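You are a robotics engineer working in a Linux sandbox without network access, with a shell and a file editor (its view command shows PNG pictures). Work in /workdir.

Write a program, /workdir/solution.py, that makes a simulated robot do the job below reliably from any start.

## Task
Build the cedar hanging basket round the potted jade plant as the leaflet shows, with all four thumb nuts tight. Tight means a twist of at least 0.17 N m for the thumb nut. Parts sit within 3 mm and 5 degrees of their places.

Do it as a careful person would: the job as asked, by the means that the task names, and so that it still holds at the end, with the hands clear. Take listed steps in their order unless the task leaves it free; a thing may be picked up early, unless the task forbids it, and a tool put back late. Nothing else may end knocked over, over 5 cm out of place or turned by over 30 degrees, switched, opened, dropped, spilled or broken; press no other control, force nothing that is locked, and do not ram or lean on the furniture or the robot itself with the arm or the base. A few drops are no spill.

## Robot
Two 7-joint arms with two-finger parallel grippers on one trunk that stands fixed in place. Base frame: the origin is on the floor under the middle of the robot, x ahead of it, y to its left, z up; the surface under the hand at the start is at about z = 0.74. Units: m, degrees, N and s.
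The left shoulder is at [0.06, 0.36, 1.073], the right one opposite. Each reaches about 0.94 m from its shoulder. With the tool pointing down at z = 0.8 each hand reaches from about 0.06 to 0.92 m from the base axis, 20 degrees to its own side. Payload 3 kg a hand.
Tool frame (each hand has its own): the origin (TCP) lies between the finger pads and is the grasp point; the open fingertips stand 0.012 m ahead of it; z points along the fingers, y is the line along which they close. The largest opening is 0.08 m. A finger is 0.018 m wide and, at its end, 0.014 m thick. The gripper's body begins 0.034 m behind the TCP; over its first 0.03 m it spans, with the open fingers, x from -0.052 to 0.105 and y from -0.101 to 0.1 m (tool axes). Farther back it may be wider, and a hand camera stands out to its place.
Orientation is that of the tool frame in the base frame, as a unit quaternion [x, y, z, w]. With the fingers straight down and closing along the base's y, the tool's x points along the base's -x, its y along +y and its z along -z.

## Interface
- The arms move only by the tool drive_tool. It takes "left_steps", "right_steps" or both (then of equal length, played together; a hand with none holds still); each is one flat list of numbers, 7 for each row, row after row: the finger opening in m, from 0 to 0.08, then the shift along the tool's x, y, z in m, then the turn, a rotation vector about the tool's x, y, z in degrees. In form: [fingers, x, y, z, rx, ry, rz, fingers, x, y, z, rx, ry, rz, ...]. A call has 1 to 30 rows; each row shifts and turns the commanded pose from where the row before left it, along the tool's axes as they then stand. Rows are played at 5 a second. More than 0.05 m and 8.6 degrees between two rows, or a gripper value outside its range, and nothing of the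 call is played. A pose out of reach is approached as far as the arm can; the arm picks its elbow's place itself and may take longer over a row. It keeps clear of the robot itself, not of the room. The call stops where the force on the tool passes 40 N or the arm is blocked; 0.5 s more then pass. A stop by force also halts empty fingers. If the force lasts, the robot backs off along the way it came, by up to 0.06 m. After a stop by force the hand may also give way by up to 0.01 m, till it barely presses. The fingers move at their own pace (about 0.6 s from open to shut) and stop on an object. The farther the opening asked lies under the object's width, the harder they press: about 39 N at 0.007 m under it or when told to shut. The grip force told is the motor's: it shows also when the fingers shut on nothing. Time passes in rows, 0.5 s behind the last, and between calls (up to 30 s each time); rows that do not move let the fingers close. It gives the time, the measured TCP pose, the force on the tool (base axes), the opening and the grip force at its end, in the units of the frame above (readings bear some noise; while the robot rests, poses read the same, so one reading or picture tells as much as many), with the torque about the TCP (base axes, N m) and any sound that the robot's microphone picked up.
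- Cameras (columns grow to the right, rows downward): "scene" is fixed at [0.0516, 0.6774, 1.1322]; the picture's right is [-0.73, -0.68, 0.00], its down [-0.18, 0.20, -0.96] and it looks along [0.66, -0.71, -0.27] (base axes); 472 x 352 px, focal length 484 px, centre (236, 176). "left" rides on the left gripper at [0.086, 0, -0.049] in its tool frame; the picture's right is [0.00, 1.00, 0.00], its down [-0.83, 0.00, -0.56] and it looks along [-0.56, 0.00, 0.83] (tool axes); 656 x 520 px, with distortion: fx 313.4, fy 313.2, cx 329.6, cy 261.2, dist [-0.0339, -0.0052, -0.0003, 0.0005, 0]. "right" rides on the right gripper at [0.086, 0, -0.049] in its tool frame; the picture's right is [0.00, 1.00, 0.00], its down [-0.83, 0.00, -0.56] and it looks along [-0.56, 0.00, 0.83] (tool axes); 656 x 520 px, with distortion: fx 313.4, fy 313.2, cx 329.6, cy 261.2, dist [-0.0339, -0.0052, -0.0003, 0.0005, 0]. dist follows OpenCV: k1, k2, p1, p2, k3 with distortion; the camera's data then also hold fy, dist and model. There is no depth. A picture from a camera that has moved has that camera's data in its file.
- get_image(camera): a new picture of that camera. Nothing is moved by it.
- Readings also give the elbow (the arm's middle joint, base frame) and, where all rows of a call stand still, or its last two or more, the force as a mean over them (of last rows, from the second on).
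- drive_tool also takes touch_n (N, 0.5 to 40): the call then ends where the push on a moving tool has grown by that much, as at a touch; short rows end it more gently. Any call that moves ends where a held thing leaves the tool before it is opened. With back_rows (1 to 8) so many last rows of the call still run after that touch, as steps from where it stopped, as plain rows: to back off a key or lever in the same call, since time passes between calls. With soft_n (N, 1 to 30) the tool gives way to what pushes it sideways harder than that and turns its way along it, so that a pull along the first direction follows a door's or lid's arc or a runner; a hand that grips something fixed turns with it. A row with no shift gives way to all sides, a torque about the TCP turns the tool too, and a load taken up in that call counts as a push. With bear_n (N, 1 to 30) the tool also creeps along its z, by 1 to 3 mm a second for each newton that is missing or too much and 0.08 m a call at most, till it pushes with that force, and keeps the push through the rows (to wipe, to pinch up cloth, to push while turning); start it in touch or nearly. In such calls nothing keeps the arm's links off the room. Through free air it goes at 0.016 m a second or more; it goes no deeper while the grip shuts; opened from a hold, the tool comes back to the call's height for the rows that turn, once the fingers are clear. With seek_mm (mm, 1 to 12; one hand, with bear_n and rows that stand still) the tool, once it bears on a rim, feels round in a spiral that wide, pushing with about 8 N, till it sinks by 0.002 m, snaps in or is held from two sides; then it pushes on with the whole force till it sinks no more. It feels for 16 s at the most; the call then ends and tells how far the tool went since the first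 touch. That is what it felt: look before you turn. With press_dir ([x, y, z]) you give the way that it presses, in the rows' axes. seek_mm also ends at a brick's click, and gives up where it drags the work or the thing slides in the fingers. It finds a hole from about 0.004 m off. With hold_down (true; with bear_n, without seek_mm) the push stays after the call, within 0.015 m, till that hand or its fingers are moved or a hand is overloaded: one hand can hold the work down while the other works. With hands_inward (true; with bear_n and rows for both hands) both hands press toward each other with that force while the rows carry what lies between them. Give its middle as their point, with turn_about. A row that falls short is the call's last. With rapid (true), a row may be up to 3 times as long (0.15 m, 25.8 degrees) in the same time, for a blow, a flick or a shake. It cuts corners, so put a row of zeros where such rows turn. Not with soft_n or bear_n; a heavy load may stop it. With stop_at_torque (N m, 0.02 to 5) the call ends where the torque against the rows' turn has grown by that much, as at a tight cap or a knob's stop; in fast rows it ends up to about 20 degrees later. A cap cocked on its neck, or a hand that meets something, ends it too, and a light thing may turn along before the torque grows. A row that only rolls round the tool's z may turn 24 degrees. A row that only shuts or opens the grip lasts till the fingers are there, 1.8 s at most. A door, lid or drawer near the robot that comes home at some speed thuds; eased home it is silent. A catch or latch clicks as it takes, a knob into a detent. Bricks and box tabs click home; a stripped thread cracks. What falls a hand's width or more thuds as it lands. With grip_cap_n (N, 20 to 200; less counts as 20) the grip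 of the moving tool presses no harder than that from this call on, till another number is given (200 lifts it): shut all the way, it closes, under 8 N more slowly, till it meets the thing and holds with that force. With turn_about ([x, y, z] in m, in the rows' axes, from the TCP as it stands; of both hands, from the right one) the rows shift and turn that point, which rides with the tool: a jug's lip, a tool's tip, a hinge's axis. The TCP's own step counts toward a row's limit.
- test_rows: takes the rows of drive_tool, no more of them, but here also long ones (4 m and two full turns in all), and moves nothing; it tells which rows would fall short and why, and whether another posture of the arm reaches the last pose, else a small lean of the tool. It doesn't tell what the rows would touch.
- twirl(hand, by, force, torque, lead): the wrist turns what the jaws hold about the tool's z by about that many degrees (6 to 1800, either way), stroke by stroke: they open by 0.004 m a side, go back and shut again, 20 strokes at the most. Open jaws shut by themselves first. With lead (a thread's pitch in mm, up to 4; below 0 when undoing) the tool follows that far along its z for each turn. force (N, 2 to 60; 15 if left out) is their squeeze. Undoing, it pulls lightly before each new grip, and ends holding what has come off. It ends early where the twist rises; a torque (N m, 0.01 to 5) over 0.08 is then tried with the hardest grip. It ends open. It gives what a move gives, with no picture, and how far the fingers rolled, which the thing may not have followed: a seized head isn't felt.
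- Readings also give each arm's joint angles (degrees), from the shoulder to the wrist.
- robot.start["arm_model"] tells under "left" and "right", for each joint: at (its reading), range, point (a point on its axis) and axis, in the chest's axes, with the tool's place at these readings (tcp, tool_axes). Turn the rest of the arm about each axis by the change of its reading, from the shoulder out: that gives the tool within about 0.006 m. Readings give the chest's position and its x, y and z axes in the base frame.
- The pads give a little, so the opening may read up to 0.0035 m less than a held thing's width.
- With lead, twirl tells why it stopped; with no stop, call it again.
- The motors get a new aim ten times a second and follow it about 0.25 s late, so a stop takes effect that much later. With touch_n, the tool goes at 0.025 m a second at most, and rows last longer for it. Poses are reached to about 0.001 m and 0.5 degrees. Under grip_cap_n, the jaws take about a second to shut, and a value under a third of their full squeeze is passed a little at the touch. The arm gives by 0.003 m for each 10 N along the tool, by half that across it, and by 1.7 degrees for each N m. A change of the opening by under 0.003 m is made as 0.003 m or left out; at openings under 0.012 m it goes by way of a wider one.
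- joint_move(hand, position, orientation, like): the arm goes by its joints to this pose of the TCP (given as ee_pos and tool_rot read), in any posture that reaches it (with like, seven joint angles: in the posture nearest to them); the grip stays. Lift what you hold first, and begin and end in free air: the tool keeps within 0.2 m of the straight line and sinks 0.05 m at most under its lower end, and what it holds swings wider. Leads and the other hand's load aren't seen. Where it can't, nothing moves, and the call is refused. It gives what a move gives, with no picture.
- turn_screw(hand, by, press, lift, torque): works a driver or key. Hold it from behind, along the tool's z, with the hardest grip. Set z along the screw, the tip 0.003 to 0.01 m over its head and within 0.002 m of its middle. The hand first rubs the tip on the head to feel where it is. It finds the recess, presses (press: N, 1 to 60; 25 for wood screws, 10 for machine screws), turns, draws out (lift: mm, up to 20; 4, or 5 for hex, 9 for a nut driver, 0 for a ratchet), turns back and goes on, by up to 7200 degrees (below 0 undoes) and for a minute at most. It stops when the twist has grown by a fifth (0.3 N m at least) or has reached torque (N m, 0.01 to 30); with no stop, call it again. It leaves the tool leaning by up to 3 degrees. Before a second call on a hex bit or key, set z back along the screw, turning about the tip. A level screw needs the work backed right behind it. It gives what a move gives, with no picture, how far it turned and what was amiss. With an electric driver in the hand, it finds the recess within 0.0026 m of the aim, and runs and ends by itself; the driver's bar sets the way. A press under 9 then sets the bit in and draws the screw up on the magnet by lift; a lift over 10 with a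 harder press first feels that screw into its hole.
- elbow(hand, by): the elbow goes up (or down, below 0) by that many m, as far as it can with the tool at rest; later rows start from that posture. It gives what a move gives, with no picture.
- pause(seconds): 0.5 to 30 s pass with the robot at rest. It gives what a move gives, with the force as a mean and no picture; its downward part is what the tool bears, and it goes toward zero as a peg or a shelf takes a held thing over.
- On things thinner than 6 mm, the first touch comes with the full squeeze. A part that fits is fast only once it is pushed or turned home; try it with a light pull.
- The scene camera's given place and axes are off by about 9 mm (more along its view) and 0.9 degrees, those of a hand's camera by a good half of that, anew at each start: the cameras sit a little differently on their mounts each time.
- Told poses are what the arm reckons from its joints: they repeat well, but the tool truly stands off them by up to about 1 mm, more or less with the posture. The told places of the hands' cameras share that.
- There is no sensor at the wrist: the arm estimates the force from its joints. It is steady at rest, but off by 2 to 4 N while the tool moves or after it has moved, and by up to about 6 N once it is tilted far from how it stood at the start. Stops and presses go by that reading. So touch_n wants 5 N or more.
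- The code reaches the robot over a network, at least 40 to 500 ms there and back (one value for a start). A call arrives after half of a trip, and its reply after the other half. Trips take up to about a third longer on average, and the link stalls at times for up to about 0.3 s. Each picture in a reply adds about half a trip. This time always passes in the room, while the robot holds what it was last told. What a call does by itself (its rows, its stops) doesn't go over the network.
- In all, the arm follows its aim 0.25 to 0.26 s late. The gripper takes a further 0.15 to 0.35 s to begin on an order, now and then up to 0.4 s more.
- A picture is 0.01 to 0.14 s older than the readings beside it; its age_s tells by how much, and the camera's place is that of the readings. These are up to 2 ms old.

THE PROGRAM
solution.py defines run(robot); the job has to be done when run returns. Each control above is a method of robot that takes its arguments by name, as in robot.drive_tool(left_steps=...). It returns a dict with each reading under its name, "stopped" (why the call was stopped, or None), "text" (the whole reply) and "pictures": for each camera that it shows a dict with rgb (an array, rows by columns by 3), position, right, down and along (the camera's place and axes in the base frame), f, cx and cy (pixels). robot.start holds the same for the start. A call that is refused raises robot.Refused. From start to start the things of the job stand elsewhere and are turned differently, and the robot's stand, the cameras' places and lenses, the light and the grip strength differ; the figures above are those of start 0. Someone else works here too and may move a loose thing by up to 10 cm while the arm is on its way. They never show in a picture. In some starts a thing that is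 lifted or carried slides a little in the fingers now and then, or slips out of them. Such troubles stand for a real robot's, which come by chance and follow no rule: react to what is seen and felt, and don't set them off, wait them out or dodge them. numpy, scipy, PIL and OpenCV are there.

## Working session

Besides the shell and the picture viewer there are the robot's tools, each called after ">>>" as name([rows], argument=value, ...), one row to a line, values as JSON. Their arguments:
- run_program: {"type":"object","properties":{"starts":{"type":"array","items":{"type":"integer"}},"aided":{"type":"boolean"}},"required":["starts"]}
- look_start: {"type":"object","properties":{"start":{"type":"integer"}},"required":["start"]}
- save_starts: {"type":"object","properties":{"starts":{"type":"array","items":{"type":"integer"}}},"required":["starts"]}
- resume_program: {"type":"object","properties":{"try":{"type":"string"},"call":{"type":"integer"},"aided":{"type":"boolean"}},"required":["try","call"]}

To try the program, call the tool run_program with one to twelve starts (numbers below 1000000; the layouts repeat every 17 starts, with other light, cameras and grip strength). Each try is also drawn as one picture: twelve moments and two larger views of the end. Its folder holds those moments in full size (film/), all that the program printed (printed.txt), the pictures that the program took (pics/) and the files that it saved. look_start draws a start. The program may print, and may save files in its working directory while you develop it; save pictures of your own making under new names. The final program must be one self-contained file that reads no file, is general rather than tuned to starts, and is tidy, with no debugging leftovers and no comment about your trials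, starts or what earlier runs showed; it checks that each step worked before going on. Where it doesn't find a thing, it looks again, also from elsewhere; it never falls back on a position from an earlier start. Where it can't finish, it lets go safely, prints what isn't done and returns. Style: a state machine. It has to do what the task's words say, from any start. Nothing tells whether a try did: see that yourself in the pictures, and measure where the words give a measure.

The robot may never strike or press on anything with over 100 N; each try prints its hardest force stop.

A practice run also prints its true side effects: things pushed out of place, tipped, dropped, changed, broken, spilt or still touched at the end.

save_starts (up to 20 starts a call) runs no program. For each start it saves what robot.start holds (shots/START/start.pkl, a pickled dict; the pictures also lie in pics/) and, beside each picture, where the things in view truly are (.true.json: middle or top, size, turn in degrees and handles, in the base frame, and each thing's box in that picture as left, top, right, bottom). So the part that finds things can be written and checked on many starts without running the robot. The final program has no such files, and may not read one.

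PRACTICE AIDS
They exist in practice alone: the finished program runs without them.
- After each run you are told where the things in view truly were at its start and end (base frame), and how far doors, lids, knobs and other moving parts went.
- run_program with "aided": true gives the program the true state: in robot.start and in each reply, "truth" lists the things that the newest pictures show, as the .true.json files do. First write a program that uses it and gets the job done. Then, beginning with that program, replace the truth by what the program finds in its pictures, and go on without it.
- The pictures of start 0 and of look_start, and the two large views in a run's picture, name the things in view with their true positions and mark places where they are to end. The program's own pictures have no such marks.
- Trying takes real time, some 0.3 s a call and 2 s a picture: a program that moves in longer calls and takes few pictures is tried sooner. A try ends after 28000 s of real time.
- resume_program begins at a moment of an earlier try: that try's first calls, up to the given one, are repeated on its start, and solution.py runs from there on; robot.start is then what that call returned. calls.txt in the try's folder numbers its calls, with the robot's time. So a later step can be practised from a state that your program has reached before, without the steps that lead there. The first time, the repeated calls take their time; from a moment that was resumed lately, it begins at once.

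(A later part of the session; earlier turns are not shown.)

```bash
cd /workdir; cat src/30_skills.py
```

```text
# ---------------------------------------------------------------- handling things

IN_HAND = {SLAT: (0.003, 0.0004, 0.002, 1.0, 4.0, 1.0), PLANT: (0.002, 0.001, 0.002, 3.0, 0.7, 0),
           HANGER: (0.002, 0.0004, 0.002, 1.5, 4.0, 2.0), NUT: (0.0007, 0.0003, 0.0015, 0.5, 3.0, 0)}
# The points of a part that lead the way onto the rods or into the ring, and how well they have to be lined up.
LEADS = {SLAT: (np.array([[-ROD_OFFSET, 0, -0.01], [ROD_OFFSET, 0, -0.01]]), 0.0011), PLANT: (np.zeros((1, 3)), 0.0012),
         HANGER: (CORNERS, 0.0011), NUT: (np.array([[0, 0, -0.008]]), 0.0007)}
THREAD_TURN = 6 * 360                 # a nut meets its seat after about so many degrees
FULL_TWIST = 0.36                     # N m; about all that the pads can pass on to a nut
PROOF_TWIST = 0.22                    # N m; a nut that bears this is tight


class Hands:
    """What the hands do. Each skill checks its result and raises Trouble if it is not as it should be."""

    def __init__(self, world):
        self.world = world
        self.lay = None               # how the thing that was taken last lay before

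    # ------------------------------------------------------------ going and looking

    def follow_route(self, arm, tool):
        *corners, tool = self.world.route(arm, tool)
        arm.raise_elbow()
        arm.go(*corners)
        arm.raise_elbow()
        if corners[-1].gap(tool)[0] > 0.001:
            arm.go(tool)

    def park(self, arm):
        if arm.pose.gap(arm.parking)[0] > 0.02:
            self.follow_route(arm, arm.parking)

    def travel(self, arm, tool):
        for other in self.world.arms:
            if other is not arm:
                self.park(other)
        self.follow_route(arm, tool)

    def locate(self, thing, views, give=STANDING, material=None):
        """Fits a thing to the views, of which the last one has to show it; in the end only by one material, if given."""
        before, scene = thing.pose, self.world.standing
        share, count = fit(thing, views[-1:], scene, give, (0.008, 0.004, 0.002), riders=thing.slats(scene))
        if share < 0.4 or count < 10:
            thing.pose = before
            raise Trouble("the %s is not where it should be" % thing.shape.name)
        fit(thing, views, scene, give, (0.003, 0.0015), material)

    def recognise(self, part, view):
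        """Finds out from a close view where and which way up a loose part lies."""
        if not Finder([view], self.world.level).recognise(part, self.world.standing, 0.45):
            raise Trouble("the %s is not where it should be" % part.shape.name)

    def measure_load(self, arm, view):
        """Fits the load's pose in the hand anew. Returns how far it has sunk in the fingers, or None if it is not seen."""
        load, before, trials = arm.load, arm.load.pose, []
        for sag in (0.0, 0.008, 0.016):
            load.pose = before.raised(-sag)
            share, _ = fit(load, [view], self.world.standing, IN_HAND[load.shape], (0.008, 0.004, 0.002, 0.0015), frame=view.tool)
            trials.append(Trial(share - 10 * sag, load.pose))
        best = max(trials, key=lambda trial: trial.share)
        load.pose = best.pose if best.share > 0.35 else before
        view.held = [Thing(load.shape, load.pose)]
        return arm.pose.p[2] - (best.pose @ before.inverse())(arm.pose.p)[2] if best.share > 0.35 else None

    def watch(self, arm):
        """A picture that shows the load still well in the hand."""
        view = arm.look()
        sunk = self.measure_load(arm, view)
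        if sunk is None or sunk > 0.006:
            raise Trouble("the %s has slid in the hand" % arm.load.shape.name)
        return view

    # ------------------------------------------------------------ taking and letting go

    def reach_for(self, move):
        """Brings the open fingers down to their grip, by eye."""
        arm, thing, grip = move.arm, move.thing, move.grip
        arm.opening, planned = grip.opening, thing.pose
        self.travel(arm, (planned @ grip.pose).raised(HOVER))
        views = [arm.look()]
        if thing.loose and grip.use is not Use.RAKE:
            self.recognise(thing, views[0])
            if np.any(np.array(planned.gap(thing.pose)) > (0.015, 12)):
                raise Surprise("the %s lies otherwise than was thought" % thing.shape.name)
        give = ANYHOW if thing.upright and thing.pose.tilt > 1 or self.world.perched(thing) else STANDING
        self.locate(thing, views, give)
        for _ in range(2):
            tool = thing.pose @ grip.pose
            if not self.world.room(thing).clear(approach_hulls(arm, tool.raised(0.001), grip.opening), -0.0015):
                raise Trouble("the way to the %s is not free" % thing.shape.name)
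            way = [tool.shifted(0.035 * unit(UP - tool.R[2, 1] * tool.R[:, 1])), tool] if len(views) == 1 else [tool]
            if not arm.move(*way, step=0.005, rest=3, touch_n=9):
                raise Trouble("the hand met something on its way to the %s" % thing.shape.name)
            arm.aim = arm.pose
            views.append(arm.look())
            self.locate(thing, views, give)
            if np.all(np.array(arm.pose.gap(thing.pose @ grip.pose)) < (0.0025, 2.0)):
                break

    def grasp(self, arm, width):
        arm.jaws(0.0)
        if abs(arm.width - width) > 0.003:
            raise Trouble("the fingers did not close on what they should")

    def take(self, move):
        arm, thing = move.arm, move.thing
        self.reach_for(move)
        nominal = move.grip.pose.inverse()
        place = nominal.shifted(((arm.pose.inverse() @ thing.pose).p - nominal.p) * (1, 0, 1))
        self.grasp(arm, move.grip.width)
        self.lay = thing.pose
        arm.load, thing.base, thing.place = thing, arm, place
        arm.go(arm.aim.raised(0.02), step=0.005)
        self.watch(arm)

    def let_go(self, arm, opening):
        """Opens the fingers and draws the hand back up."""
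        if arm.load:
            arm.load.rest_on(None)
            arm.load = None
        arm.play([opening, opening] + arm.chain.path(arm.aim, arm.aim.raised(0.02), 0.01))
        arm.go(arm.chain.within(arm.aim.raised(HOVER - 0.02)))

    def tool_for(self, arm, pose):
        """The tool's pose that puts the load at a pose."""
        return pose @ arm.load.place.inverse()

    def set_down(self, arm, goal, opening):
        thing = arm.load
        self.travel(arm, self.tool_for(arm, goal.raised(0.02)))
        if self.measure_load(arm, arm.look()) is not None:
            arm.go(self.tool_for(arm, goal.raised(0.006)))
        arm.move(arm.aim.raised(goal.p[2] - thing.pose.p[2] - 0.001), step=0.002, rest=1, touch_n=6)
        self.let_go(arm, opening)
        thing.pose = self.world.landing(thing.shape, Pose(thing.pose.p, goal.R))
        self.recognise(thing, arm.look())

    # ------------------------------------------------------------ moving things on the table

    def perform(self, move):
        """Carries out a move that prepares the building."""
        arm, thing, grip = move.arm, move.thing, move.grip
        if grip.use in (Use.SLIDE, Use.TUG):
            self.slide(move)
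        elif grip.use is Use.RAKE:
            self.rake(move)
        else:
            self.take(move)
            self.set_down(arm, move.goal, grip.opening)

    def slide(self, move):
        arm, floor = move.arm, move.thing
        self.reach_for(move)
        self.grasp(arm, move.grip.width)
        hold = floor.pose.inverse() @ arm.aim
        way = [pose @ hold for pose in (self.world.sweep(move.goal) if move.grip.use is Use.SLIDE else (floor.pose, move.goal))]
        arrived = arm.play([pose for a, b in zip(way, way[1:]) for pose in arm.chain.path(a, b, 0.016, 4.0)] + way[-1:] * 2)
        floor.pose = flat_pose(*(arm.pose @ hold.inverse()).p[:2], self.world.level, (arm.pose @ hold.inverse()).yaw)
        self.let_go(arm, move.grip.opening)
        self.locate(floor, [arm.look()])
        if not arrived:
            raise Trouble("the basket stuck on its way")
        self.world.goal = None

    def rake(self, move):
        arm, slat = move.arm, move.thing
        shift = at_height(move.goal.p - slat.pose.p, 0)
        self.reach_for(move)
        arm.move(arm.aim.shifted(shift), step=0.005, rest=1, touch_n=15)
        arm.go(arm.aim.shifted(-0.004 * unit(shift)), step=0.005)
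        slat.pose, pivot = slat.pose.shifted(shift - 0.003 * unit(shift)), Pose(arm.pose.p)
        arm.go(arm.chain.within(arm.aim.raised(HOVER)))
        poses = [pivot @ flat_pose(0, 0, 0, turn) @ pivot.inverse() @ slat.pose for turn in range(-30, 31, 5)]
        if not Finder([arm.look()], self.world.level).place(slat, poses, self.world.standing, 0.45):
            raise Trouble("the slat is not where it should be")

    # ------------------------------------------------------------ building parts in

    def line_up(self, arm, seat):
        """Brings the load to just above the rods' tips, over its seat (a pose in the floor's frame).

        Returns the level shift that is still to be made on the way down.
        """
        load, floor = arm.load, self.world.floor
        leads, tolerance = LEADS[load.shape]
        entry = seat.raised(ROD_TOP - seat.p[2] - load.shape.low[2])
        self.travel(arm, self.world.outlook(arm, self.tool_for(arm, (floor.pose @ entry).raised(0.015))))
        views = []
        for attempt in range(5):
            if attempt:
                tool = self.tool_for(arm, self.corrected(load, (floor.pose @ entry).raised(0.004)))
                arm.go(tool.raised(0.01), tool, step=0.02)
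            views = views[:1] + [self.watch(arm)]
            self.locate(floor, views, KNOWN, "steel" if load.shape is NUT else None)
            misses = ((floor.pose @ entry)(leads) - load.pose(leads)) * (1, 1, 0)
            if attempt and np.linalg.norm(misses, axis=1).max() < tolerance:
                break
        return 0.6 * misses.mean(0)

    @staticmethod
    def corrected(load, goal):
        """The goal, but with as much of the load's present turn as is too small for the wrist to set right."""
        twist = load.pose.twist_to(goal)
        twist[3:5] *= np.degrees(np.linalg.norm(twist[3:5])) > 0.8
        twist[5] *= load.shape is not NUT and abs(np.degrees(twist[5])) > 0.25
        return load.pose.nudged(twist)

    def enter(self, arm, seat):
        """Lines the load up and lowers it past the rods' tips. If it catches, lifts it again and returns False."""
        miss = self.line_up(arm, seat)
        held, start = arm.load.place, arm.aim
        free = arm.move(start.shifted(miss - 0.014 * UP), step=0.002, rest=3, touch_n=9)
        self.watch(arm)
        if free and held.gap(arm.load.place)[1] < 2.0:
            return True
        arm.go(start.raised(0.01), step=0.005)
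        return False

    def lower(self, arm, goal, wiggle):
        """Lowers the load into its seat; with a wiggle, after lifting and turning it a little. False if it sticks."""
        part = arm.load
        if wiggle:
            arm.move(arm.aim.raised(0.005), step=0.002, rest=3)
            self.watch(arm)
            arm.move(self.tool_for(arm, Pose(at_height(goal.p, part.pose.p[2] + 0.002), spin("z", wiggle) @ goal.R)), rest=2)
        for above, step in ((0.004, 0.005), (-0.001, 0.002)):
            drop = goal.p[2] + above - part.pose.p[2]
            if drop < 0 and not arm.move(arm.aim.raised(drop), step=step, rest=2, touch_n=9):
                break
        return part.pose.p[2] - goal.p[2] < 0.005

    def build_in(self, move):
        """Takes a slat, the plant or the hanger and lowers it into its seat."""
        arm, part, floor = move.arm, move.thing, self.world.floor
        seat = floor.pose.inverse() @ move.goal
        self.take(move)
        if not any(self.enter(arm, seat) for _ in range(3)):
            raise Trouble("the %s catches on its way in" % part.shape.name)
        if not any(self.lower(arm, floor.pose @ seat, wiggle) for wiggle in (0, 0.5, -0.5)):
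            raise Trouble("the %s sticks above its seat" % part.shape.name)
        hold = part.place.inverse()
        self.let_go(arm, move.grip.opening)
        part.pose = flat_pose(*part.pose.p[:2], (floor.pose @ seat).p[2], part.pose.yaw)
        self.inspect(arm, part)
        if part.shape is PLANT:
            self.centre(move._replace(grip=move.grip._replace(pose=Pose(move.grip.pose.p, hold.R))), seat)
        if not self.world.settle(part):
            raise Trouble("the %s does not sit in its seat" % part.shape.name)

    def inspect(self, arm, part):
        """Measures the basket and a part that was just put into it, in one picture."""
        view = arm.look()
        self.locate(self.world.floor, [view], KNOWN)
        self.locate(part, [view], KNOWN if part.shape is PLANT else SEATED)

    def measure_leaves(self, arm, plant):
        """Measures the plant's yaw in a picture from right above it."""
        axes = tool_axes(arm.pose.yaw + 180, 20)
        self.travel(arm, Pose(plant.pose.p + 0.34 * UP - axes @ arm.lens.mount.p, axes))
        view = arm.look()
        offsets = np.arange(0.008, 0.027, 0.001)[:, None, None] * circle(UP, 180)
        yaw = leaf_yaw(offsets, view.sample("green", view.project(plant.pose.p + 0.13 * UP + offsets)))
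        plant.pose = Pose(plant.pose.p, spin("z", plant.pose.yaw + wrap(yaw - plant.pose.yaw, 180)))

    def centre(self, move, seat):
        """The ring leaves the pot more play than its place allows: this sets it right, by its trunk."""
        arm, plant, grip = move.arm, move.thing, move.grip
        lead = np.zeros(6)
        for attempt in range(4):
            self.measure_leaves(arm, plant)
            miss = plant.pose.twist_to(self.world.floor.pose @ seat) * (1, 1, 0, 0, 0, 1)
            if np.linalg.norm(miss[:2]) < 0.0013 and abs(np.degrees(miss[5])) < 2.5:
                break
            lead += 0.7 * miss * (attempt > 0)
            start, end = plant.pose @ grip.pose, plant.pose.nudged(miss + lead) @ grip.pose
            arm.go(start.raised(HOVER))
            arm.go(start, step=0.01)
            self.grasp(arm, grip.width)
            arm.move(start.raised(0.004), end.raised(0.004), end, step=0.002, turn=2.0, rest=2, touch_n=12)
            self.let_go(arm, grip.opening)
            plant.pose = plant.pose.nudged(miss)
            self.inspect(arm, plant)

    def start_nut(self, move):
        """Takes a nut and sets it on its rod."""
        arm, nut, floor = move.arm, move.thing, self.world.floor
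        seat = floor.pose.inverse() @ move.goal
        self.take(move)
        miss = self.line_up(arm, seat)
        depth = (floor.pose @ seat).p[2] + THREAD_LENGTH - nut.pose.p[2]
        arm.move(arm.aim.shifted(at_height(miss, depth - 0.001)), step=0.0015, rest=2, touch_n=7)
        if nut.pose.p[2] - (floor.pose @ seat).p[2] > THREAD_LENGTH + 0.0025:
            arm.play([arm.aim] * 2, bear_n=8, seek_mm=3, press_dir=[float(v) for v in -UP @ arm.pose.R])
        self.watch(arm)
        if nut.pose.p[2] - (floor.pose @ seat).p[2] > THREAD_LENGTH + 0.0025:
            raise Trouble("the nut did not go onto its rod")
        self.let_go(arm, move.grip.opening)
        self.locate(nut, [arm.look()], SEATED)
        if not self.world.settle(nut):
            raise Trouble("the nut does not sit on its rod")

    def tighten(self, nut):
        """Turns a nut down, stroke by stroke, till it has stood the twist three times running."""
        world, seat = self.world, self.world.seat_of(nut)
        stroke = max(world.strokes(world.floor.pose, seat), key=lambda s: min(s.width, 100) + s.pitch - s.arm.pose.gap(nut.pose)[0])
        if stroke.width < 30:
            raise Trouble("there is no room to turn the nut")
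        arm = stroke.arm
        self.reach_for(Move(arm, nut, nut_grip(stroke.middle - nut.pose.yaw, stroke.pitch), nut.pose, []))
        axis = at_height(nut.pose.p, world.level + seat.p[2])

        def tool(yaw):
            return nut_grip(yaw, stroke.pitch).pose.shifted(axis)

        turned, stood, unloaded = 0.0, 0, []
        while stood < 3:
            if turned > THREAD_TURN + 720:
                raise Trouble("the nut does not tighten")
            arrived = arm.play([NUT_OPENING] + arm.chain.path(arm.aim, tool(stroke.high)) + [tool(stroke.high), 0.0])
            if not arrived or abs(arm.width - NUT_WIDTH) > 0.003:
                raise Trouble("the fingers did not close on the nut")
            unloaded.append(arm.torque[2])
            limit = (FULL_TWIST if turned < THREAD_TURN + 180 else PROOF_TWIST) + np.median(unloaded) - arm.torque[2]
            width, pace = (min(stroke.width, 45), 2.5) if stood or turned + stroke.width > THREAD_TURN - 60 else (stroke.width, 8.0)
            free = arm.move(tool(stroke.high - width), turn=pace, rest=1, stop_at_torque=float(max(limit, 0.1)))
            if not free and "torque" not in arm.stopped:
                raise Trouble("the hand was stopped at the nut: %s" % arm.stopped)
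            turned += wrap(stroke.high - arm.pose.yaw - 180)
            stood = 0 if free else stood + 1
        self.let_go(arm, NUT_OPENING)
        nut.place = Pose(seat.p)
        self.inspect(arm, nut)
        above, nut.place = nut.place.p[2] - seat.p[2], Pose(seat.p)
        if above > 0.003:
            raise Trouble("the nut is stuck above its seat")
        world.tight.append(nut)

    def overview(self, arm):
        """A picture of the whole basket from an arm's side."""
        floor = self.world.floor.pose
        yaw = bearing(floor.p - arm.chain.shoulder)
        self.travel(arm, Pose(floor.p - 0.05 * heading(yaw) + 0.37 * UP, tool_axes(yaw, 5)))
        return arm.look()

    # ------------------------------------------------------------ after trouble

    def free(self, arm):
        """Puts down what a hand still holds, and raises it."""
        if arm.load:
            arm.jaws(0.0)
        if arm.load and arm.width > 0.003:
            self.put_away(arm)
        elif arm.load or arm.pose.p[2] < self.world.level + 0.3:
            self.let_go(arm, min(max(arm.opening, arm.width + 0.008, 0.02), OPEN))

    def put_away(self, arm):
        load, opening = arm.load, min(arm.width + 0.012, OPEN)
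        room = self.world.room(load)
        for spot in self.world.spots(load, False, None if Thing(load.shape, self.lay).upright else self.lay.R):
            if self.world.access(arm, self.tool_for(arm, spot), opening, room, 0.003) == []:
                arm.move(arm.aim.raised(0.02), step=0.005, rest=1)
                return self.set_down(arm, spot, opening)
        raise Trouble("there is no room to put the %s down" % load.shape.name)
```

```bash
cd /workdir; cat src/26_world.py
```

```text
# ---------------------------------------------------------------- planning

# A thing's way to a goal pose in one grip, and the loose things that have to go first.
Move = namedtuple("Move", "arm thing grip goal blockers")


class Stroke(namedtuple("Stroke", "arm pitch low high")):
    """The yaws between which an arm's hand, at one pitch, can turn at a rod without meeting the hanger."""

    @property
    def width(self):
        return self.high - self.low

    @property
    def middle(self):
        return (self.low + self.high) / 2


# Turned like this and standing about here, the basket offers each rod to one of the arms.
NUT_SITE = flat_pose(0.57, -0.04, 0, 0)
LEAST_STROKE, SHORT_STROKE = 60, 45
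UPPER_WORKS = np.vstack([SEATS[shape][0](shape.cloud) for shape in (PLANT, HANGER)])
OPEN_BASKET = np.vstack([FLOOR.cloud] + [seat(shape.cloud) for shape in (SLAT, PLANT) for seat in SEATS[shape]])
WHOLE_BASKET = np.vstack([OPEN_BASKET, SEATS[HANGER][0](HANGER.cloud)])


class World:
    """Where everything is, and what the hands can do there."""

    def __init__(self, arms, level, things, free, fixed):
        self.arms, self.level, self.things, self.free, self.fixed = arms, level, things, free, fixed
        self.floor = next(thing for thing in things if thing.shape is FLOOR)
        self.goal, self.tight = None, []

    def loose(self, shape):
        return [thing for thing in self.things if thing.shape is shape and thing.loose]

    @property
    def standing(self):
        return [thing for thing in self.things if thing.base not in self.arms]

    def built(self, shape=None):
        return [thing for thing in self.things if thing.base is self.floor and shape in (None, thing.shape)]

    def open_seats(self, shape):
        """The seats that are next for a kind of part."""
        seats = [seat for seat in SEATS[shape] if all(seat.gap(thing.place)[0] > 0.016 for thing in self.built(shape))]
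        return [seat for seat in seats if seat.p[2] < seats[0].p[2] + 0.001]

    def settle(self, part):
        """Counts a part as built in if it sits in an open seat; a nut, if it sits on its rod."""
        place = self.floor.pose.inverse() @ part.pose
        highest, tilt, turn = (THREAD_LENGTH, 8.0, 180.0) if part.shape is NUT else (0.0, 2.5, 4.0)
        for seat in self.open_seats(part.shape):
            aside, above = np.linalg.norm((place.p - seat.p)[:2]), place.p[2] - seat.p[2]
            if aside < 0.0022 and -0.006 < above < highest + 0.003 and place.tilt < tilt and abs(wrap(place.yaw - seat.yaw, 180)) < turn:
                part.base, part.place = self.floor, flat_pose(*place.p[:2], seat.p[2] + np.clip(above, 0, highest), place.yaw)
        return not part.loose

    def seat_of(self, part):
        return min(SEATS[part.shape], key=lambda seat: seat.gap(part.place)[0])

    def stays(self, part, views):
        """Whether a part that was built in is still in its seat, as far as the views show it."""
        seen = Thing(part.shape, part.pose)
        share, count = fit(seen, views, [thing for thing in self.things if thing is not part], KNOWN, (0.004, 0.002))
        return count < 30 or share > 0.35 and (self.floor.pose @ self.seat_of(part)).gap(seen.pose)[0] < 0.003

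    def room(self, *without):
        return Room([thing for thing in self.things if thing not in without], self.fixed, self.level)

    def access(self, arm, tool, opening, room, margin=0.0):
        """The loose things in the hand's way down to a pose; None if it can't go there."""
        if not (arm.chain.reaches(tool) and arm.chain.reaches(tool.raised(HOVER))):
            return None
        return room.in_the_way(approach_hulls(arm, tool, opening), margin)

    # ------------------------------------------------------------ routes

    @staticmethod
    def lowest(arm, corners, room, margin):
        """The corners of a way, raised to the least height at which it is clear; None if there is no such height."""
        def clear(tool):
            hulls = arm_hulls(arm, tool, max(arm.opening, arm.width))
            hulls += thing_hull(arm.load.shape, (tool @ arm.load.place).raised(-margin), 0.004) if arm.load else []
            return (arm.chain.reaches(tool, 0.003, 3.0) or cramped and tool.gap(arm.pose)[0] < 0.08) and room.clear(hulls, margin)

        cramped = not arm.chain.reaches(arm.pose, 0.003, 3.0)
        for z in np.arange(min(corner.p[2] for corner in corners), 1.26, 0.015):
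            higher = [corner.raised(max(0.0, z - corner.p[2])) for corner in corners]
            corners = [new if arm.chain.reaches(new, 0.008, 3.0) else old for new, old in zip(higher, corners)]
            way = corners[:1] + [tool for a, b in zip(corners, corners[1:]) for tool in arm.chain.path(a, b, 0.02, 6.0)]
            if all(map(clear, way[::4] + way)):
                return corners
        return None

    def route(self, arm, goal):
        """Corners of a way up, across and down to a tool pose, as low as it is clear; if need be by a detour."""
        room = self.room(arm.load)
        corners = arm.load and self.low_route(arm, goal, room)
        detours = [[Pose([x, y * arm.side, 1.1], end.R)] for x, y in ((0.56, 0.2), (0.66, 0.05)) for end in (goal, arm.pose)]
        for detour, margin in product([[]] + detours, (0.012, 0.003, -0.001)):
            corners = corners or self.lowest(arm, [arm.pose] + detour + [goal], room, margin)
        if not corners:
            raise Trouble("no clear way for the %s hand" % arm.name)
        return corners + [goal]

    def low_route(self, arm, goal, room):
        """Corners of a way that keeps a load near the table, round the basket rather than over it; or None."""
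        load = arm.load

        def height(tool):
            return (load.shape.cloud @ (tool.R @ load.place.R)[2]).min() + tool(load.place.p)[2] - self.level

        def toil(a, b):
            return 0.002 + np.hypot(*(b.p - a.p)[:2]) * (0.025 + (height(a) + height(b)) / 2) + 0.03 * abs(b.p[2] - a.p[2])

        low = goal.raised(0.02 - height(goal))
        stops = [low.shifted(at_height(self.floor.pose(0.21 * np.array([x, y, 0])) - goal(load.place.p), 0))
                 for x, y in product((-1, 0, 1), repeat=2) if x or y]
        stops = [arm.pose] + [stop for stop in stops + [low] if arm.chain.reaches(stop)] + [goal]
        costs, legs = np.array([[toil(a, b) for b in stops] for a in stops]), {}
        while len(legs) < 30:
            way, before = [len(stops) - 1], dijkstra(costs, indices=0, return_predecessors=True)[1]
            while way[0] > 0:
                way.insert(0, before[way[0]])
            if way[0] < 0:
                break
            untried = next((leg for leg in zip(way, way[1:]) if leg not in legs), None)
            if untried is None:
                return [corner for leg in zip(way, way[1:]) for corner in legs[leg]]
            a, b = (stops[i] for i in untried)
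            leg = legs[untried] = self.lowest(arm, [a, b], room, 0.012)
            costs[untried] = toil(*leg) + 0.03 * (leg[0].gap(a)[0] + leg[1].gap(b)[0]) if leg else np.inf
        return None

    def outlook(self, arm, over):
        """A tool pose beside the one that holds the load over its seat, for a second view of the rods."""
        outward, asides = at_height((over @ arm.load.place).p - self.floor.pose.p, 0), []
        if arm.load.shape is SLAT:
            asides = [outward, 0.7 * outward, -outward]
        if arm.load.shape is NUT:
            side = over.R[:, 1] * np.copysign(1, over.R[:, 1] @ (arm.pose.p - over.p))
            asides = [way * length * side + out * unit(outward) for length, out in ((0.05, 0.04), (0.035, 0), (0.02, 0)) for way in (1, -1)]
        room = self.room(arm.load)
        return next((tool for tool in map(over.shifted, asides) if self.access(arm, tool, arm.width, room) == []
                     and room.clear(thing_hull(arm.load.shape, tool @ arm.load.place))), over)

    # ------------------------------------------------------------ single moves

    def strain(self, arm, tool):
        posture = arm.chain.posture(tool)
        return 3 * max(0.0, 0.08 - posture.spare) + abs(posture.roll - arm.chain.roll_range.mean()) / 1500

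    def grips(self, thing, uses):
        """The ways to reach for a thing where it is, as (cost, arm, grip)."""
        found = [(grip.cost + self.strain(arm, thing.pose @ grip.pose), arm, grip)
                 for grip in GRIPS[thing.shape] if grip.use in uses
                 for arm in self.arms if arm.chain.reaches(thing.pose @ grip.pose)]
        return sorted(found, key=lambda entry: entry[0])

    def transfer(self, things, goals, uses):
        """The best move of one of the things to one of the poses that goals(arm, grip) gives, or None."""
        options = []
        for thing in things:
            for cost, arm, grip in self.grips(thing, uses):
                options += [(cost + self.strain(arm, goal @ grip.pose) + thing.pose.gap(goal)[0] + thing.pose.gap(goal)[1] / 900,
                             Move(arm, thing, grip, goal, None)) for goal in goals(arm, grip) if arm.chain.reaches(goal @ grip.pose)]
        options.sort(key=lambda option: option[0])
        rooms, best = {}, None
        for margin in (0.0015, 0.0):
            for _, move in options:
                if move.thing not in rooms:
                    rooms[move.thing] = self.room(move.thing)
                blockers = []
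                for pose in (move.thing.pose, move.goal):
                    met = self.access(move.arm, pose @ move.grip.pose, move.grip.opening, rooms[move.thing], margin)
                    blockers = None if met is None else blockers + [thing for thing in met if thing not in blockers]
                    if blockers is None or best and len(blockers) >= len(best.blockers):
                        break
                else:
                    best = move._replace(blockers=blockers)
                    if not blockers:
                        return best
        return best

    def spots(self, thing, kept, axes=None):
        """Poses for a thing on the bare table outside the cells `kept`, the nearest first; upright unless axes are given."""
        taken = ~self.free | kept | footprint([Thing(FLOOR, self.goal or self.floor.pose)], 0.11 if thing.shape.tall else 0.03)
        for other in self.things:
            if other is not thing:
                wide = thing.shape.tall and other.shape.tall or PLANT in (thing.shape, other.shape)
                taken = taken | footprint([other], 0.05 if wide else 0.028)
        turns = range(-150, 181, 30)
        if axes is None:
            axes = spin("z", thing.pose.yaw)
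            turns = {SLAT: range(-90, 91, 30), HANGER: (-30, 0, 30), PLANT: (-45, 0, 45, 90)}.get(thing.shape, (0,))
        found = []
        for turn in turns:
            turned = lying(thing.shape, spin("z", turn) @ axes, thing.pose.p, self.level)
            outline = stencil(thing.shape, turned.R, growth=0.005).astype(np.float32)
            overlap = cv2.filter2D(taken.astype(np.float32), -1, outline)
            places = GRID[::12, ::12][overlap[::12, ::12] < 0.5]
            far = [np.linalg.norm(places - arm.chain.shoulder[:2], axis=1) > 0.76 for arm in self.arms]
            costs = np.linalg.norm(places - turned.p[:2], axis=1) + turned.gap(thing.pose)[1] / 1000 + 0.08 * np.any(far, 0)
            found += [(cost, Pose([*place, turned.p[2]], turned.R)) for cost, place, out in zip(costs, places, np.all(far, 0)) if not out]
        return [pose for _, pose in sorted(found, key=lambda entry: entry[0])]

    def landing(self, shape, pose):
        """How a part comes to lie when it is let go on the table in a pose."""
        axes = spin("z", pose.yaw) if Thing(shape, pose).upright else pose.R
        if shape is NUT and 30 < pose.tilt < 150:
            axes = spin("z", bearing(pose.R[:, 2])) @ spin("y", min(NUT_TILTS, key=lambda tilt: abs(tilt - pose.tilt)))
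        return lying(shape, axes, pose.p, self.level)

    def holds(self, thing, uses, room, count=8):
        """The cheapest few (arm, grip) that nothing hinders."""
        found = []
        for margin in (0.0015, 0.0):
            for _, arm, grip in self.grips(thing, uses):
                if len(found) < count and self.access(arm, thing.pose @ grip.pose, grip.opening, room, margin) == []:
                    found.append((arm, grip))
            if found:
                break
        return found

    def shift(self, thing, kept, good=None):
        """A move of a thing to the nearest good spot outside the cells `kept`, or None."""
        holds, room = self.holds(thing, (Use.BUILD, Use.CARRY), self.room(thing)), self.later_room(thing)
        good = good or (lambda pose: self.holds(Thing(thing.shape, pose), (Use.BUILD,), room, 1))
        for spot in self.spots(thing, kept)[:400] if holds else []:
            for arm, grip in holds:
                if self.access(arm, spot @ grip.pose, grip.opening + 0.006, room, 0.003) == []:
                    if good(spot):
                        return Move(arm, thing, grip, spot, [])
                    break
        return None

    def rake(self, thing, good=lambda pose: True, room=None):
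        """A move that draws a slat nearer, to the first good place or else as far as it goes; or None."""
        room, best = room or self.room(thing), None
        for arm, grip in self.holds(thing, (Use.RAKE,), room, 4):
            way = unit(at_height(-(thing.pose @ grip.pose).R[:, 2], 0))
            if way @ unit(arm.chain.shoulder - thing.pose.p) < 0.3:
                continue
            for length in np.arange(0.01, 0.13, 0.01):
                goal = thing.pose.shifted(length * way)
                if self.access(arm, goal @ grip.pose, grip.opening, room) != [] or not room.clear(thing_hull(SLAT, goal, 0.015 * (length > 0.02))):
                    break
                if length > 0.025 and good(goal.shifted(-0.01 * way)):
                    return Move(arm, thing, grip, goal, [])
                if length > 0.045 and (best is None or best.grip is grip and length < 0.075):
                    best = Move(arm, thing, grip, goal, [])
        return best

    def make_way(self, blockers, kept):
        """A move that gets one of these things out of the cells `kept`, or else frees one of them; or None."""
        for thing in sorted(blockers, key=lambda thing: thing.pose.p[0]):
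            move = self.shift(thing, kept)
            if move:
                return move
        for thing in blockers:
            blocked = self.transfer([thing], lambda arm, grip: [thing.pose], (Use.BUILD, Use.CARRY))
            for other in blocked.blockers if blocked else []:
                move = self.shift(other, kept | around(thing.pose.p, 0.14))
                if move:
                    return move
        return next(filter(None, map(self.rake, blockers)), None)

    def toward(self, things, goals):
        """The next move toward building one of the things in: that move itself, or one that prepares it."""
        direct = self.transfer(things, goals, (Use.BUILD,))
        if direct and not direct.blockers:
            return direct, True
        if direct:
            kept = around((direct.thing.pose @ direct.grip.pose).p, 0.13) | around(direct.goal.p, 0.13)
            move = self.make_way(direct.blockers, kept)
            if move:
                return move, False
        for thing in sorted(things, key=lambda thing: thing.pose.p[0]):
            def good(pose):
                old, thing.pose = thing.pose, pose
                move = self.transfer([thing], goals, (Use.BUILD,))
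                thing.pose = old
                return move and not move.blockers

            raked = self.rake(thing, good)
            move = raked if raked and good(raked.goal) else self.shift(thing, False, good) or raked
            if move:
                return move, False
        move = self.make_way(things, around(self.floor.pose.p, 0.15))
        move = move or self.tug(lambda: any(self.holds(thing, (Use.BUILD, Use.CARRY), self.room(thing), 1) for thing in things))
        if move is None:
            raise Trouble("no way to take the %s" % things[0].shape.name)
        return move, False

    def tug(self, freed):
        """A move that draws the basket away by one of its rods, so far that freed() holds; or None."""
        start, whole, others = self.floor.pose, self.room(), self.room(self.floor, *self.built())
        for length, seat in product((0.05, 0.08, 0.11, 0.14), SEATS[NUT]):
            way = [start.shifted(part * length * unit(start.R @ at_height(seat.p, 0))) for part in (0.5, 1)]
            if not others.clear([hull for pose in way for hull in thing_hull(FLOOR, pose, 0.002)]):
                continue
            self.floor.pose = way[-1]
            helps = freed() and (not self.built() or self.workable(way[-1], SHORT_STROKE))
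            self.floor.pose = start
            width = NUT_WIDTH if seat not in self.open_seats(NUT) else ROD_WIDTH
            for arm, turn, pitch in product(self.arms, (0, 20, -20, 40, -40), NUT_PITCHES) if helps else []:
                grip = Grip(Use.TUG, Pose(seat.p) @ nut_grip(bearing(-seat.p) + turn, pitch).pose, NUT_OPENING, width, 0.0)
                if (arm.chain.reaches(start @ grip.pose) and whole.clear(arm_hulls(arm, start @ grip.pose, grip.opening)[1:])
                        and all(self.access(arm, pose @ grip.pose, grip.opening, others) == [] for pose in way)):
                    return Move(arm, self.floor, grip, way[-1], [])
        return None

    # ------------------------------------------------------------ parts that have fallen

    def perched(self, part):
        """Whether a part is a slat that lies or leans on something."""
        on_end = abs(part.pose.R[2, 0]) > 0.99 and part.pose.p[2] < self.level + 0.105
        return part.loose and part.shape is SLAT and part.pose.p[2] > self.level + 0.0135 and not on_end

    def lay_flat(self, slat, good):
        """A move that lays a slat on a good spot of the table, with that face up that is uppermost now; or None."""
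        pose = slat.pose @ rolled(180 * (slat.pose.R[2, 1:].sum() < 0))
        roll = rolled(-90 * (pose.R[2, 1] > pose.R[2, 2]))
        slat.pose = pose @ roll
        move = self.shift(slat, False, lambda spot: good(spot @ roll.inverse())) if slat.pose.tilt < 60 else None
        slat.pose = pose
        return move and move._replace(grip=move.grip._replace(use=Use.CARRY, pose=roll @ move.grip.pose), goal=move.goal @ roll.inverse())

    def swings(self, part, room):
        """The swings that suit the way a part lies, as (arm, swing, the loose things in the way)."""
        for swing in SWINGS.get(part.shape, []):
            tool = part.pose @ swing.grip.pose
            if swing.before[2] @ part.pose.R[2] > (0.75 if part.shape is SLAT else 0.95):
                for arm in sorted(self.arms, key=lambda arm: self.strain(arm, tool)):
                    met = self.access(arm, tool, swing.grip.opening, room)
                    if met is not None:
                        yield arm, swing, met

    def toward_upright(self, part):
        """The next move toward getting a part to lie on the table the right way up."""
        room, later = self.room(part), self.later_room(part)

        def good(spot):
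            landed = Thing(part.shape, self.landing(part.shape, spot))
            if landed.upright:
                return self.holds(landed, (Use.BUILD,), later, 1)
            return any(swing.helps and not met for _, swing, met in self.swings(landed, room))

        move = self.perched(part) and self.lay_flat(part, good)
        if move:
            return move
        options = list(self.swings(part, room))
        free = [[(arm, swing) for arm, swing, met in options if not met and swing.helps == helps] for helps in (True, False)]
        for arm, swing in free[0][:6] + free[1][:4]:
            for spot in self.spots(part, False, swing.after)[:1500]:
                spot = spot.raised(0.002 * (part.shape is NUT))
                if self.access(arm, spot @ swing.grip.pose, swing.grip.opening, room, 0.003) == [] and good(spot):
                    return Move(arm, part, swing.grip, spot, [])
        move = self.lay_flat(part, good) if part.shape is SLAT and not self.perched(part) else None
        move = move or self.make_way(min([met for _, _, met in options if met], key=len, default=[]), around(part.pose.p, 0.14))
        move = move or self.tug(lambda: any(not met for _, _, met in self.swings(part, self.room(part))))
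        if move is None:
            raise Trouble("no way to turn the %s the right way up" % part.shape.name)
        return move

    def nut_goals(self, seat, strokes):
        """The nut is set on its rod halfway through a stroke."""
        def goals(arm, grip):
            poses = [Pose(self.floor.pose(seat.p), tool_axes(stroke.middle, stroke.pitch) @ grip.pose.R.T)
                     for stroke in strokes if stroke.arm is arm]
            return [pose for pose in poses if pose.tilt < 1]
        return goals

    def seat_goals(self, shape):
        poses = [self.floor.pose @ seat @ flat_pose(0, 0, 0, yaw) for seat in self.open_seats(shape) for yaw in (0, 180)]
        return lambda arm, grip: poses

    # ------------------------------------------------------------ where the basket has to stand

    def strokes(self, floor, seat):
        """For each arm and pitch the widest stroke at a rod of the whole basket, with the floor at the pose `floor`."""
        room = Room([], np.vstack([self.fixed, floor(UPPER_WORKS)]), self.level)
        nut = floor(seat.p)
        for pitch, arm in product(NUT_PITCHES, self.arms):
            best, low = Stroke(arm, pitch, 0, 0), None
            for yaw in bearing(floor.p - nut) + np.arange(-50, 51, 5.0):
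                tools = [Pose(nut + z * UP, tool_axes(yaw, pitch)) for z in (0.009, 0.035)]
                if all(arm.chain.reaches(tool) and room.clear([(tool, PALM), (tool, FLANGE)] + link_hulls(arm, tool), 0.003)
                       for tool in tools):
                    low = yaw if low is None else low
                    best = Stroke(arm, pitch, low, yaw) if yaw - low > best.width else best
                else:
                    low = None
            yield best

    def workable(self, floor, least=LEAST_STROKE):
        """Whether all nuts can be turned with the floor at this pose."""
        return all(any(stroke.width >= least for stroke in self.strokes(floor, seat)) for seat in SEATS[NUT])

    def obtainable(self, part, floor):
        """Whether a part that lies far out can be fetched past the basket, with the floor at this pose."""
        room = Room([], np.vstack([self.fixed, floor(WHOLE_BASKET if part.shape is NUT else OPEN_BASKET)]), self.level)
        return self.holds(part, (Use.CARRY,), room, 1) or self.rake(part, lambda pose: False, room)

    def next_rod(self):
        """The seat of a nut that is hardest to work at, and the strokes that leave room to set a nut on there."""
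        strokes = {seat: list(self.strokes(self.floor.pose, seat)) for seat in self.open_seats(NUT)}
        seat = min(strokes, key=lambda seat: max(stroke.width for stroke in strokes[seat]))
        return seat, [stroke for stroke in strokes[seat] if stroke.width >= 40]

    def later_room(self, thing):
        """The room round a thing once the whole basket stands at its site."""
        others = [other for other in self.things if other is not thing]
        return Room(others, np.vstack([self.fixed, (self.goal or self.floor.pose)(WHOLE_BASKET)]), self.level)

    def tidy(self, kept=False):
        """A move that puts aside a thing that the whole basket would keep the hands from, or None."""
        site = self.goal or self.floor.pose
        empty, room = Room([], np.empty((0, 3)), self.level), Room([], site(WHOLE_BASKET), self.level)
        stranded = [thing for thing in self.things if thing.loose and np.linalg.norm(thing.pose.p - site.p) < 0.27
                    and self.holds(thing, (Use.BUILD,), empty, 1) and not self.holds(thing, (Use.BUILD,), room, 1)]
        return next(filter(None, (self.shift(thing, kept) for thing in stranded)), None)

    def sweep(self, goal):
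        """The floor's poses on its way to a goal: toward the robot, then sideways, then round."""
        start = self.floor.pose
        corners = [start, Pose([goal.p[0], *start.p[1:]], start.R), Pose(goal.p, start.R), goal]
        poses = [start]
        for a, b in zip(corners, corners[1:]):
            count = int(max(a.gap(b)[0] / 0.03, a.gap(b)[1] / 6)) + 1
            poses += [a.nudged(a.twist_to(b) * (i + 1) / count) for i in range(count)]
        return poses

    def slide(self, goal):
        """A move that slides the basket to a goal, or None."""
        bars = [thing.place for thing in self.built(SLAT)] or RAILS
        grips = [grip for bar in bars if bar.p[2] > max(bar.p[2] for bar in bars) - 0.01 for grip in bar_grips(bar)]
        whole, others = self.room(), self.room(self.floor, *self.built())
        poses = self.sweep(goal)
        swept = others.in_the_way([hull for pose in poses[1:] for hull in thing_hull(FLOOR, pose, 0.006)])
        options = [(grip.cost + self.strain(arm, self.floor.pose @ grip.pose) + self.strain(arm, goal @ grip.pose), arm, grip)
                   for grip in grips for arm in self.arms if swept is not None]
        best = None
        for _, arm, grip in sorted(options, key=lambda option: option[0]):
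            met = [self.access(arm, pose @ grip.pose, grip.opening, others if i else whole) for i, pose in enumerate(poses[::2] + [goal])]
            rolls = [arm.chain.posture(pose @ grip.pose).roll for pose in poses]
            if None not in met and np.ptp(rolls) < 150:
                blockers = list(dict.fromkeys(sum(met, swept)))
                if best is None or len(blockers) < len(best.blockers):
                    best = Move(arm, self.floor, grip, goal, blockers)
                if len(blockers) == len(swept):
                    break
        return best

    def toward_site(self):
        """The next move toward getting the basket to a workable place with room round it; None once it is there."""
        if self.built(PLANT):
            return None if self.workable(self.floor.pose, SHORT_STROKE) else self.tug(lambda: True)
        self.goal = self.goal or self.site()
        if self.goal is None:
            return self.tidy()
        move = self.slide(self.goal)
        kept = footprint([Thing(FLOOR, pose) for pose in self.sweep(self.goal)], 0.015)
        if move and move.blockers:
            tools = [around((pose @ move.grip.pose).p, 0.12) for pose in (self.floor.pose, self.goal)]
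            tall = any(thing.shape.tall for thing in move.blockers)
            move = self.make_way(move.blockers, kept | np.any(tools, 0) if tall else kept)
        elif move:
            move = self.tidy(kept) or move
        if move is None:
            self.goal = None
            raise Trouble("no way to bring the basket within reach")
        return move

    def sites(self):
        """Poses for the floor near NUT_SITE, those first that take the least moving of things."""
        start, others = self.floor.pose, self.room(self.floor, *self.built())
        options = []
        for dx, dy, turn in product(np.arange(-0.06, 0.05, 0.02), np.arange(-0.1, 0.11, 0.02), (-10, -5, 0, 5)):
            goal = flat_pose(*NUT_SITE.p[:2] + (dx, dy), self.level, start.yaw + wrap(NUT_SITE.yaw - start.yaw, 90) + turn)
            hulls = [hull for pose in self.sweep(goal)[1:] for hull in thing_hull(FLOOR, pose, 0.006)]
            met = others.in_the_way(hulls + thing_hull(FLOOR, goal, 0.045))
            if met is not None:
                near = sum(thing.shape.tall and np.linalg.norm(thing.pose.p - goal.p) < 0.22 for thing in others.things)
                options.append((len(met) + near + 4 * np.hypot(dx, dy) + abs(turn) / 50, goal))
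        return [goal for _, goal in sorted(options, key=lambda option: option[0])]

    def site(self):
        """A better pose for the floor, at which the nuts can be turned and the far parts fetched; None if it may stay."""
        far = [part for part in self.things if part.loose and not self.grips(part, (Use.BUILD,))]
        for wanted in (far, []):
            def suits(floor, least):
                return all(self.obtainable(part, floor) for part in wanted) and self.workable(floor, least)

            if suits(self.floor.pose, LEAST_STROKE):
                return None
            for least, goal in product((LEAST_STROKE + 15, LEAST_STROKE + 5), self.sites()):
                if suits(goal, least) and self.slide(goal):
                    return goal if np.any(np.array(goal.gap(self.floor.pose)) > (0.008, 2.0)) else None
        raise Trouble("no place for the basket")


def around(point, radius):
    return np.linalg.norm(GRID - point[:2], axis=2) < radius
```

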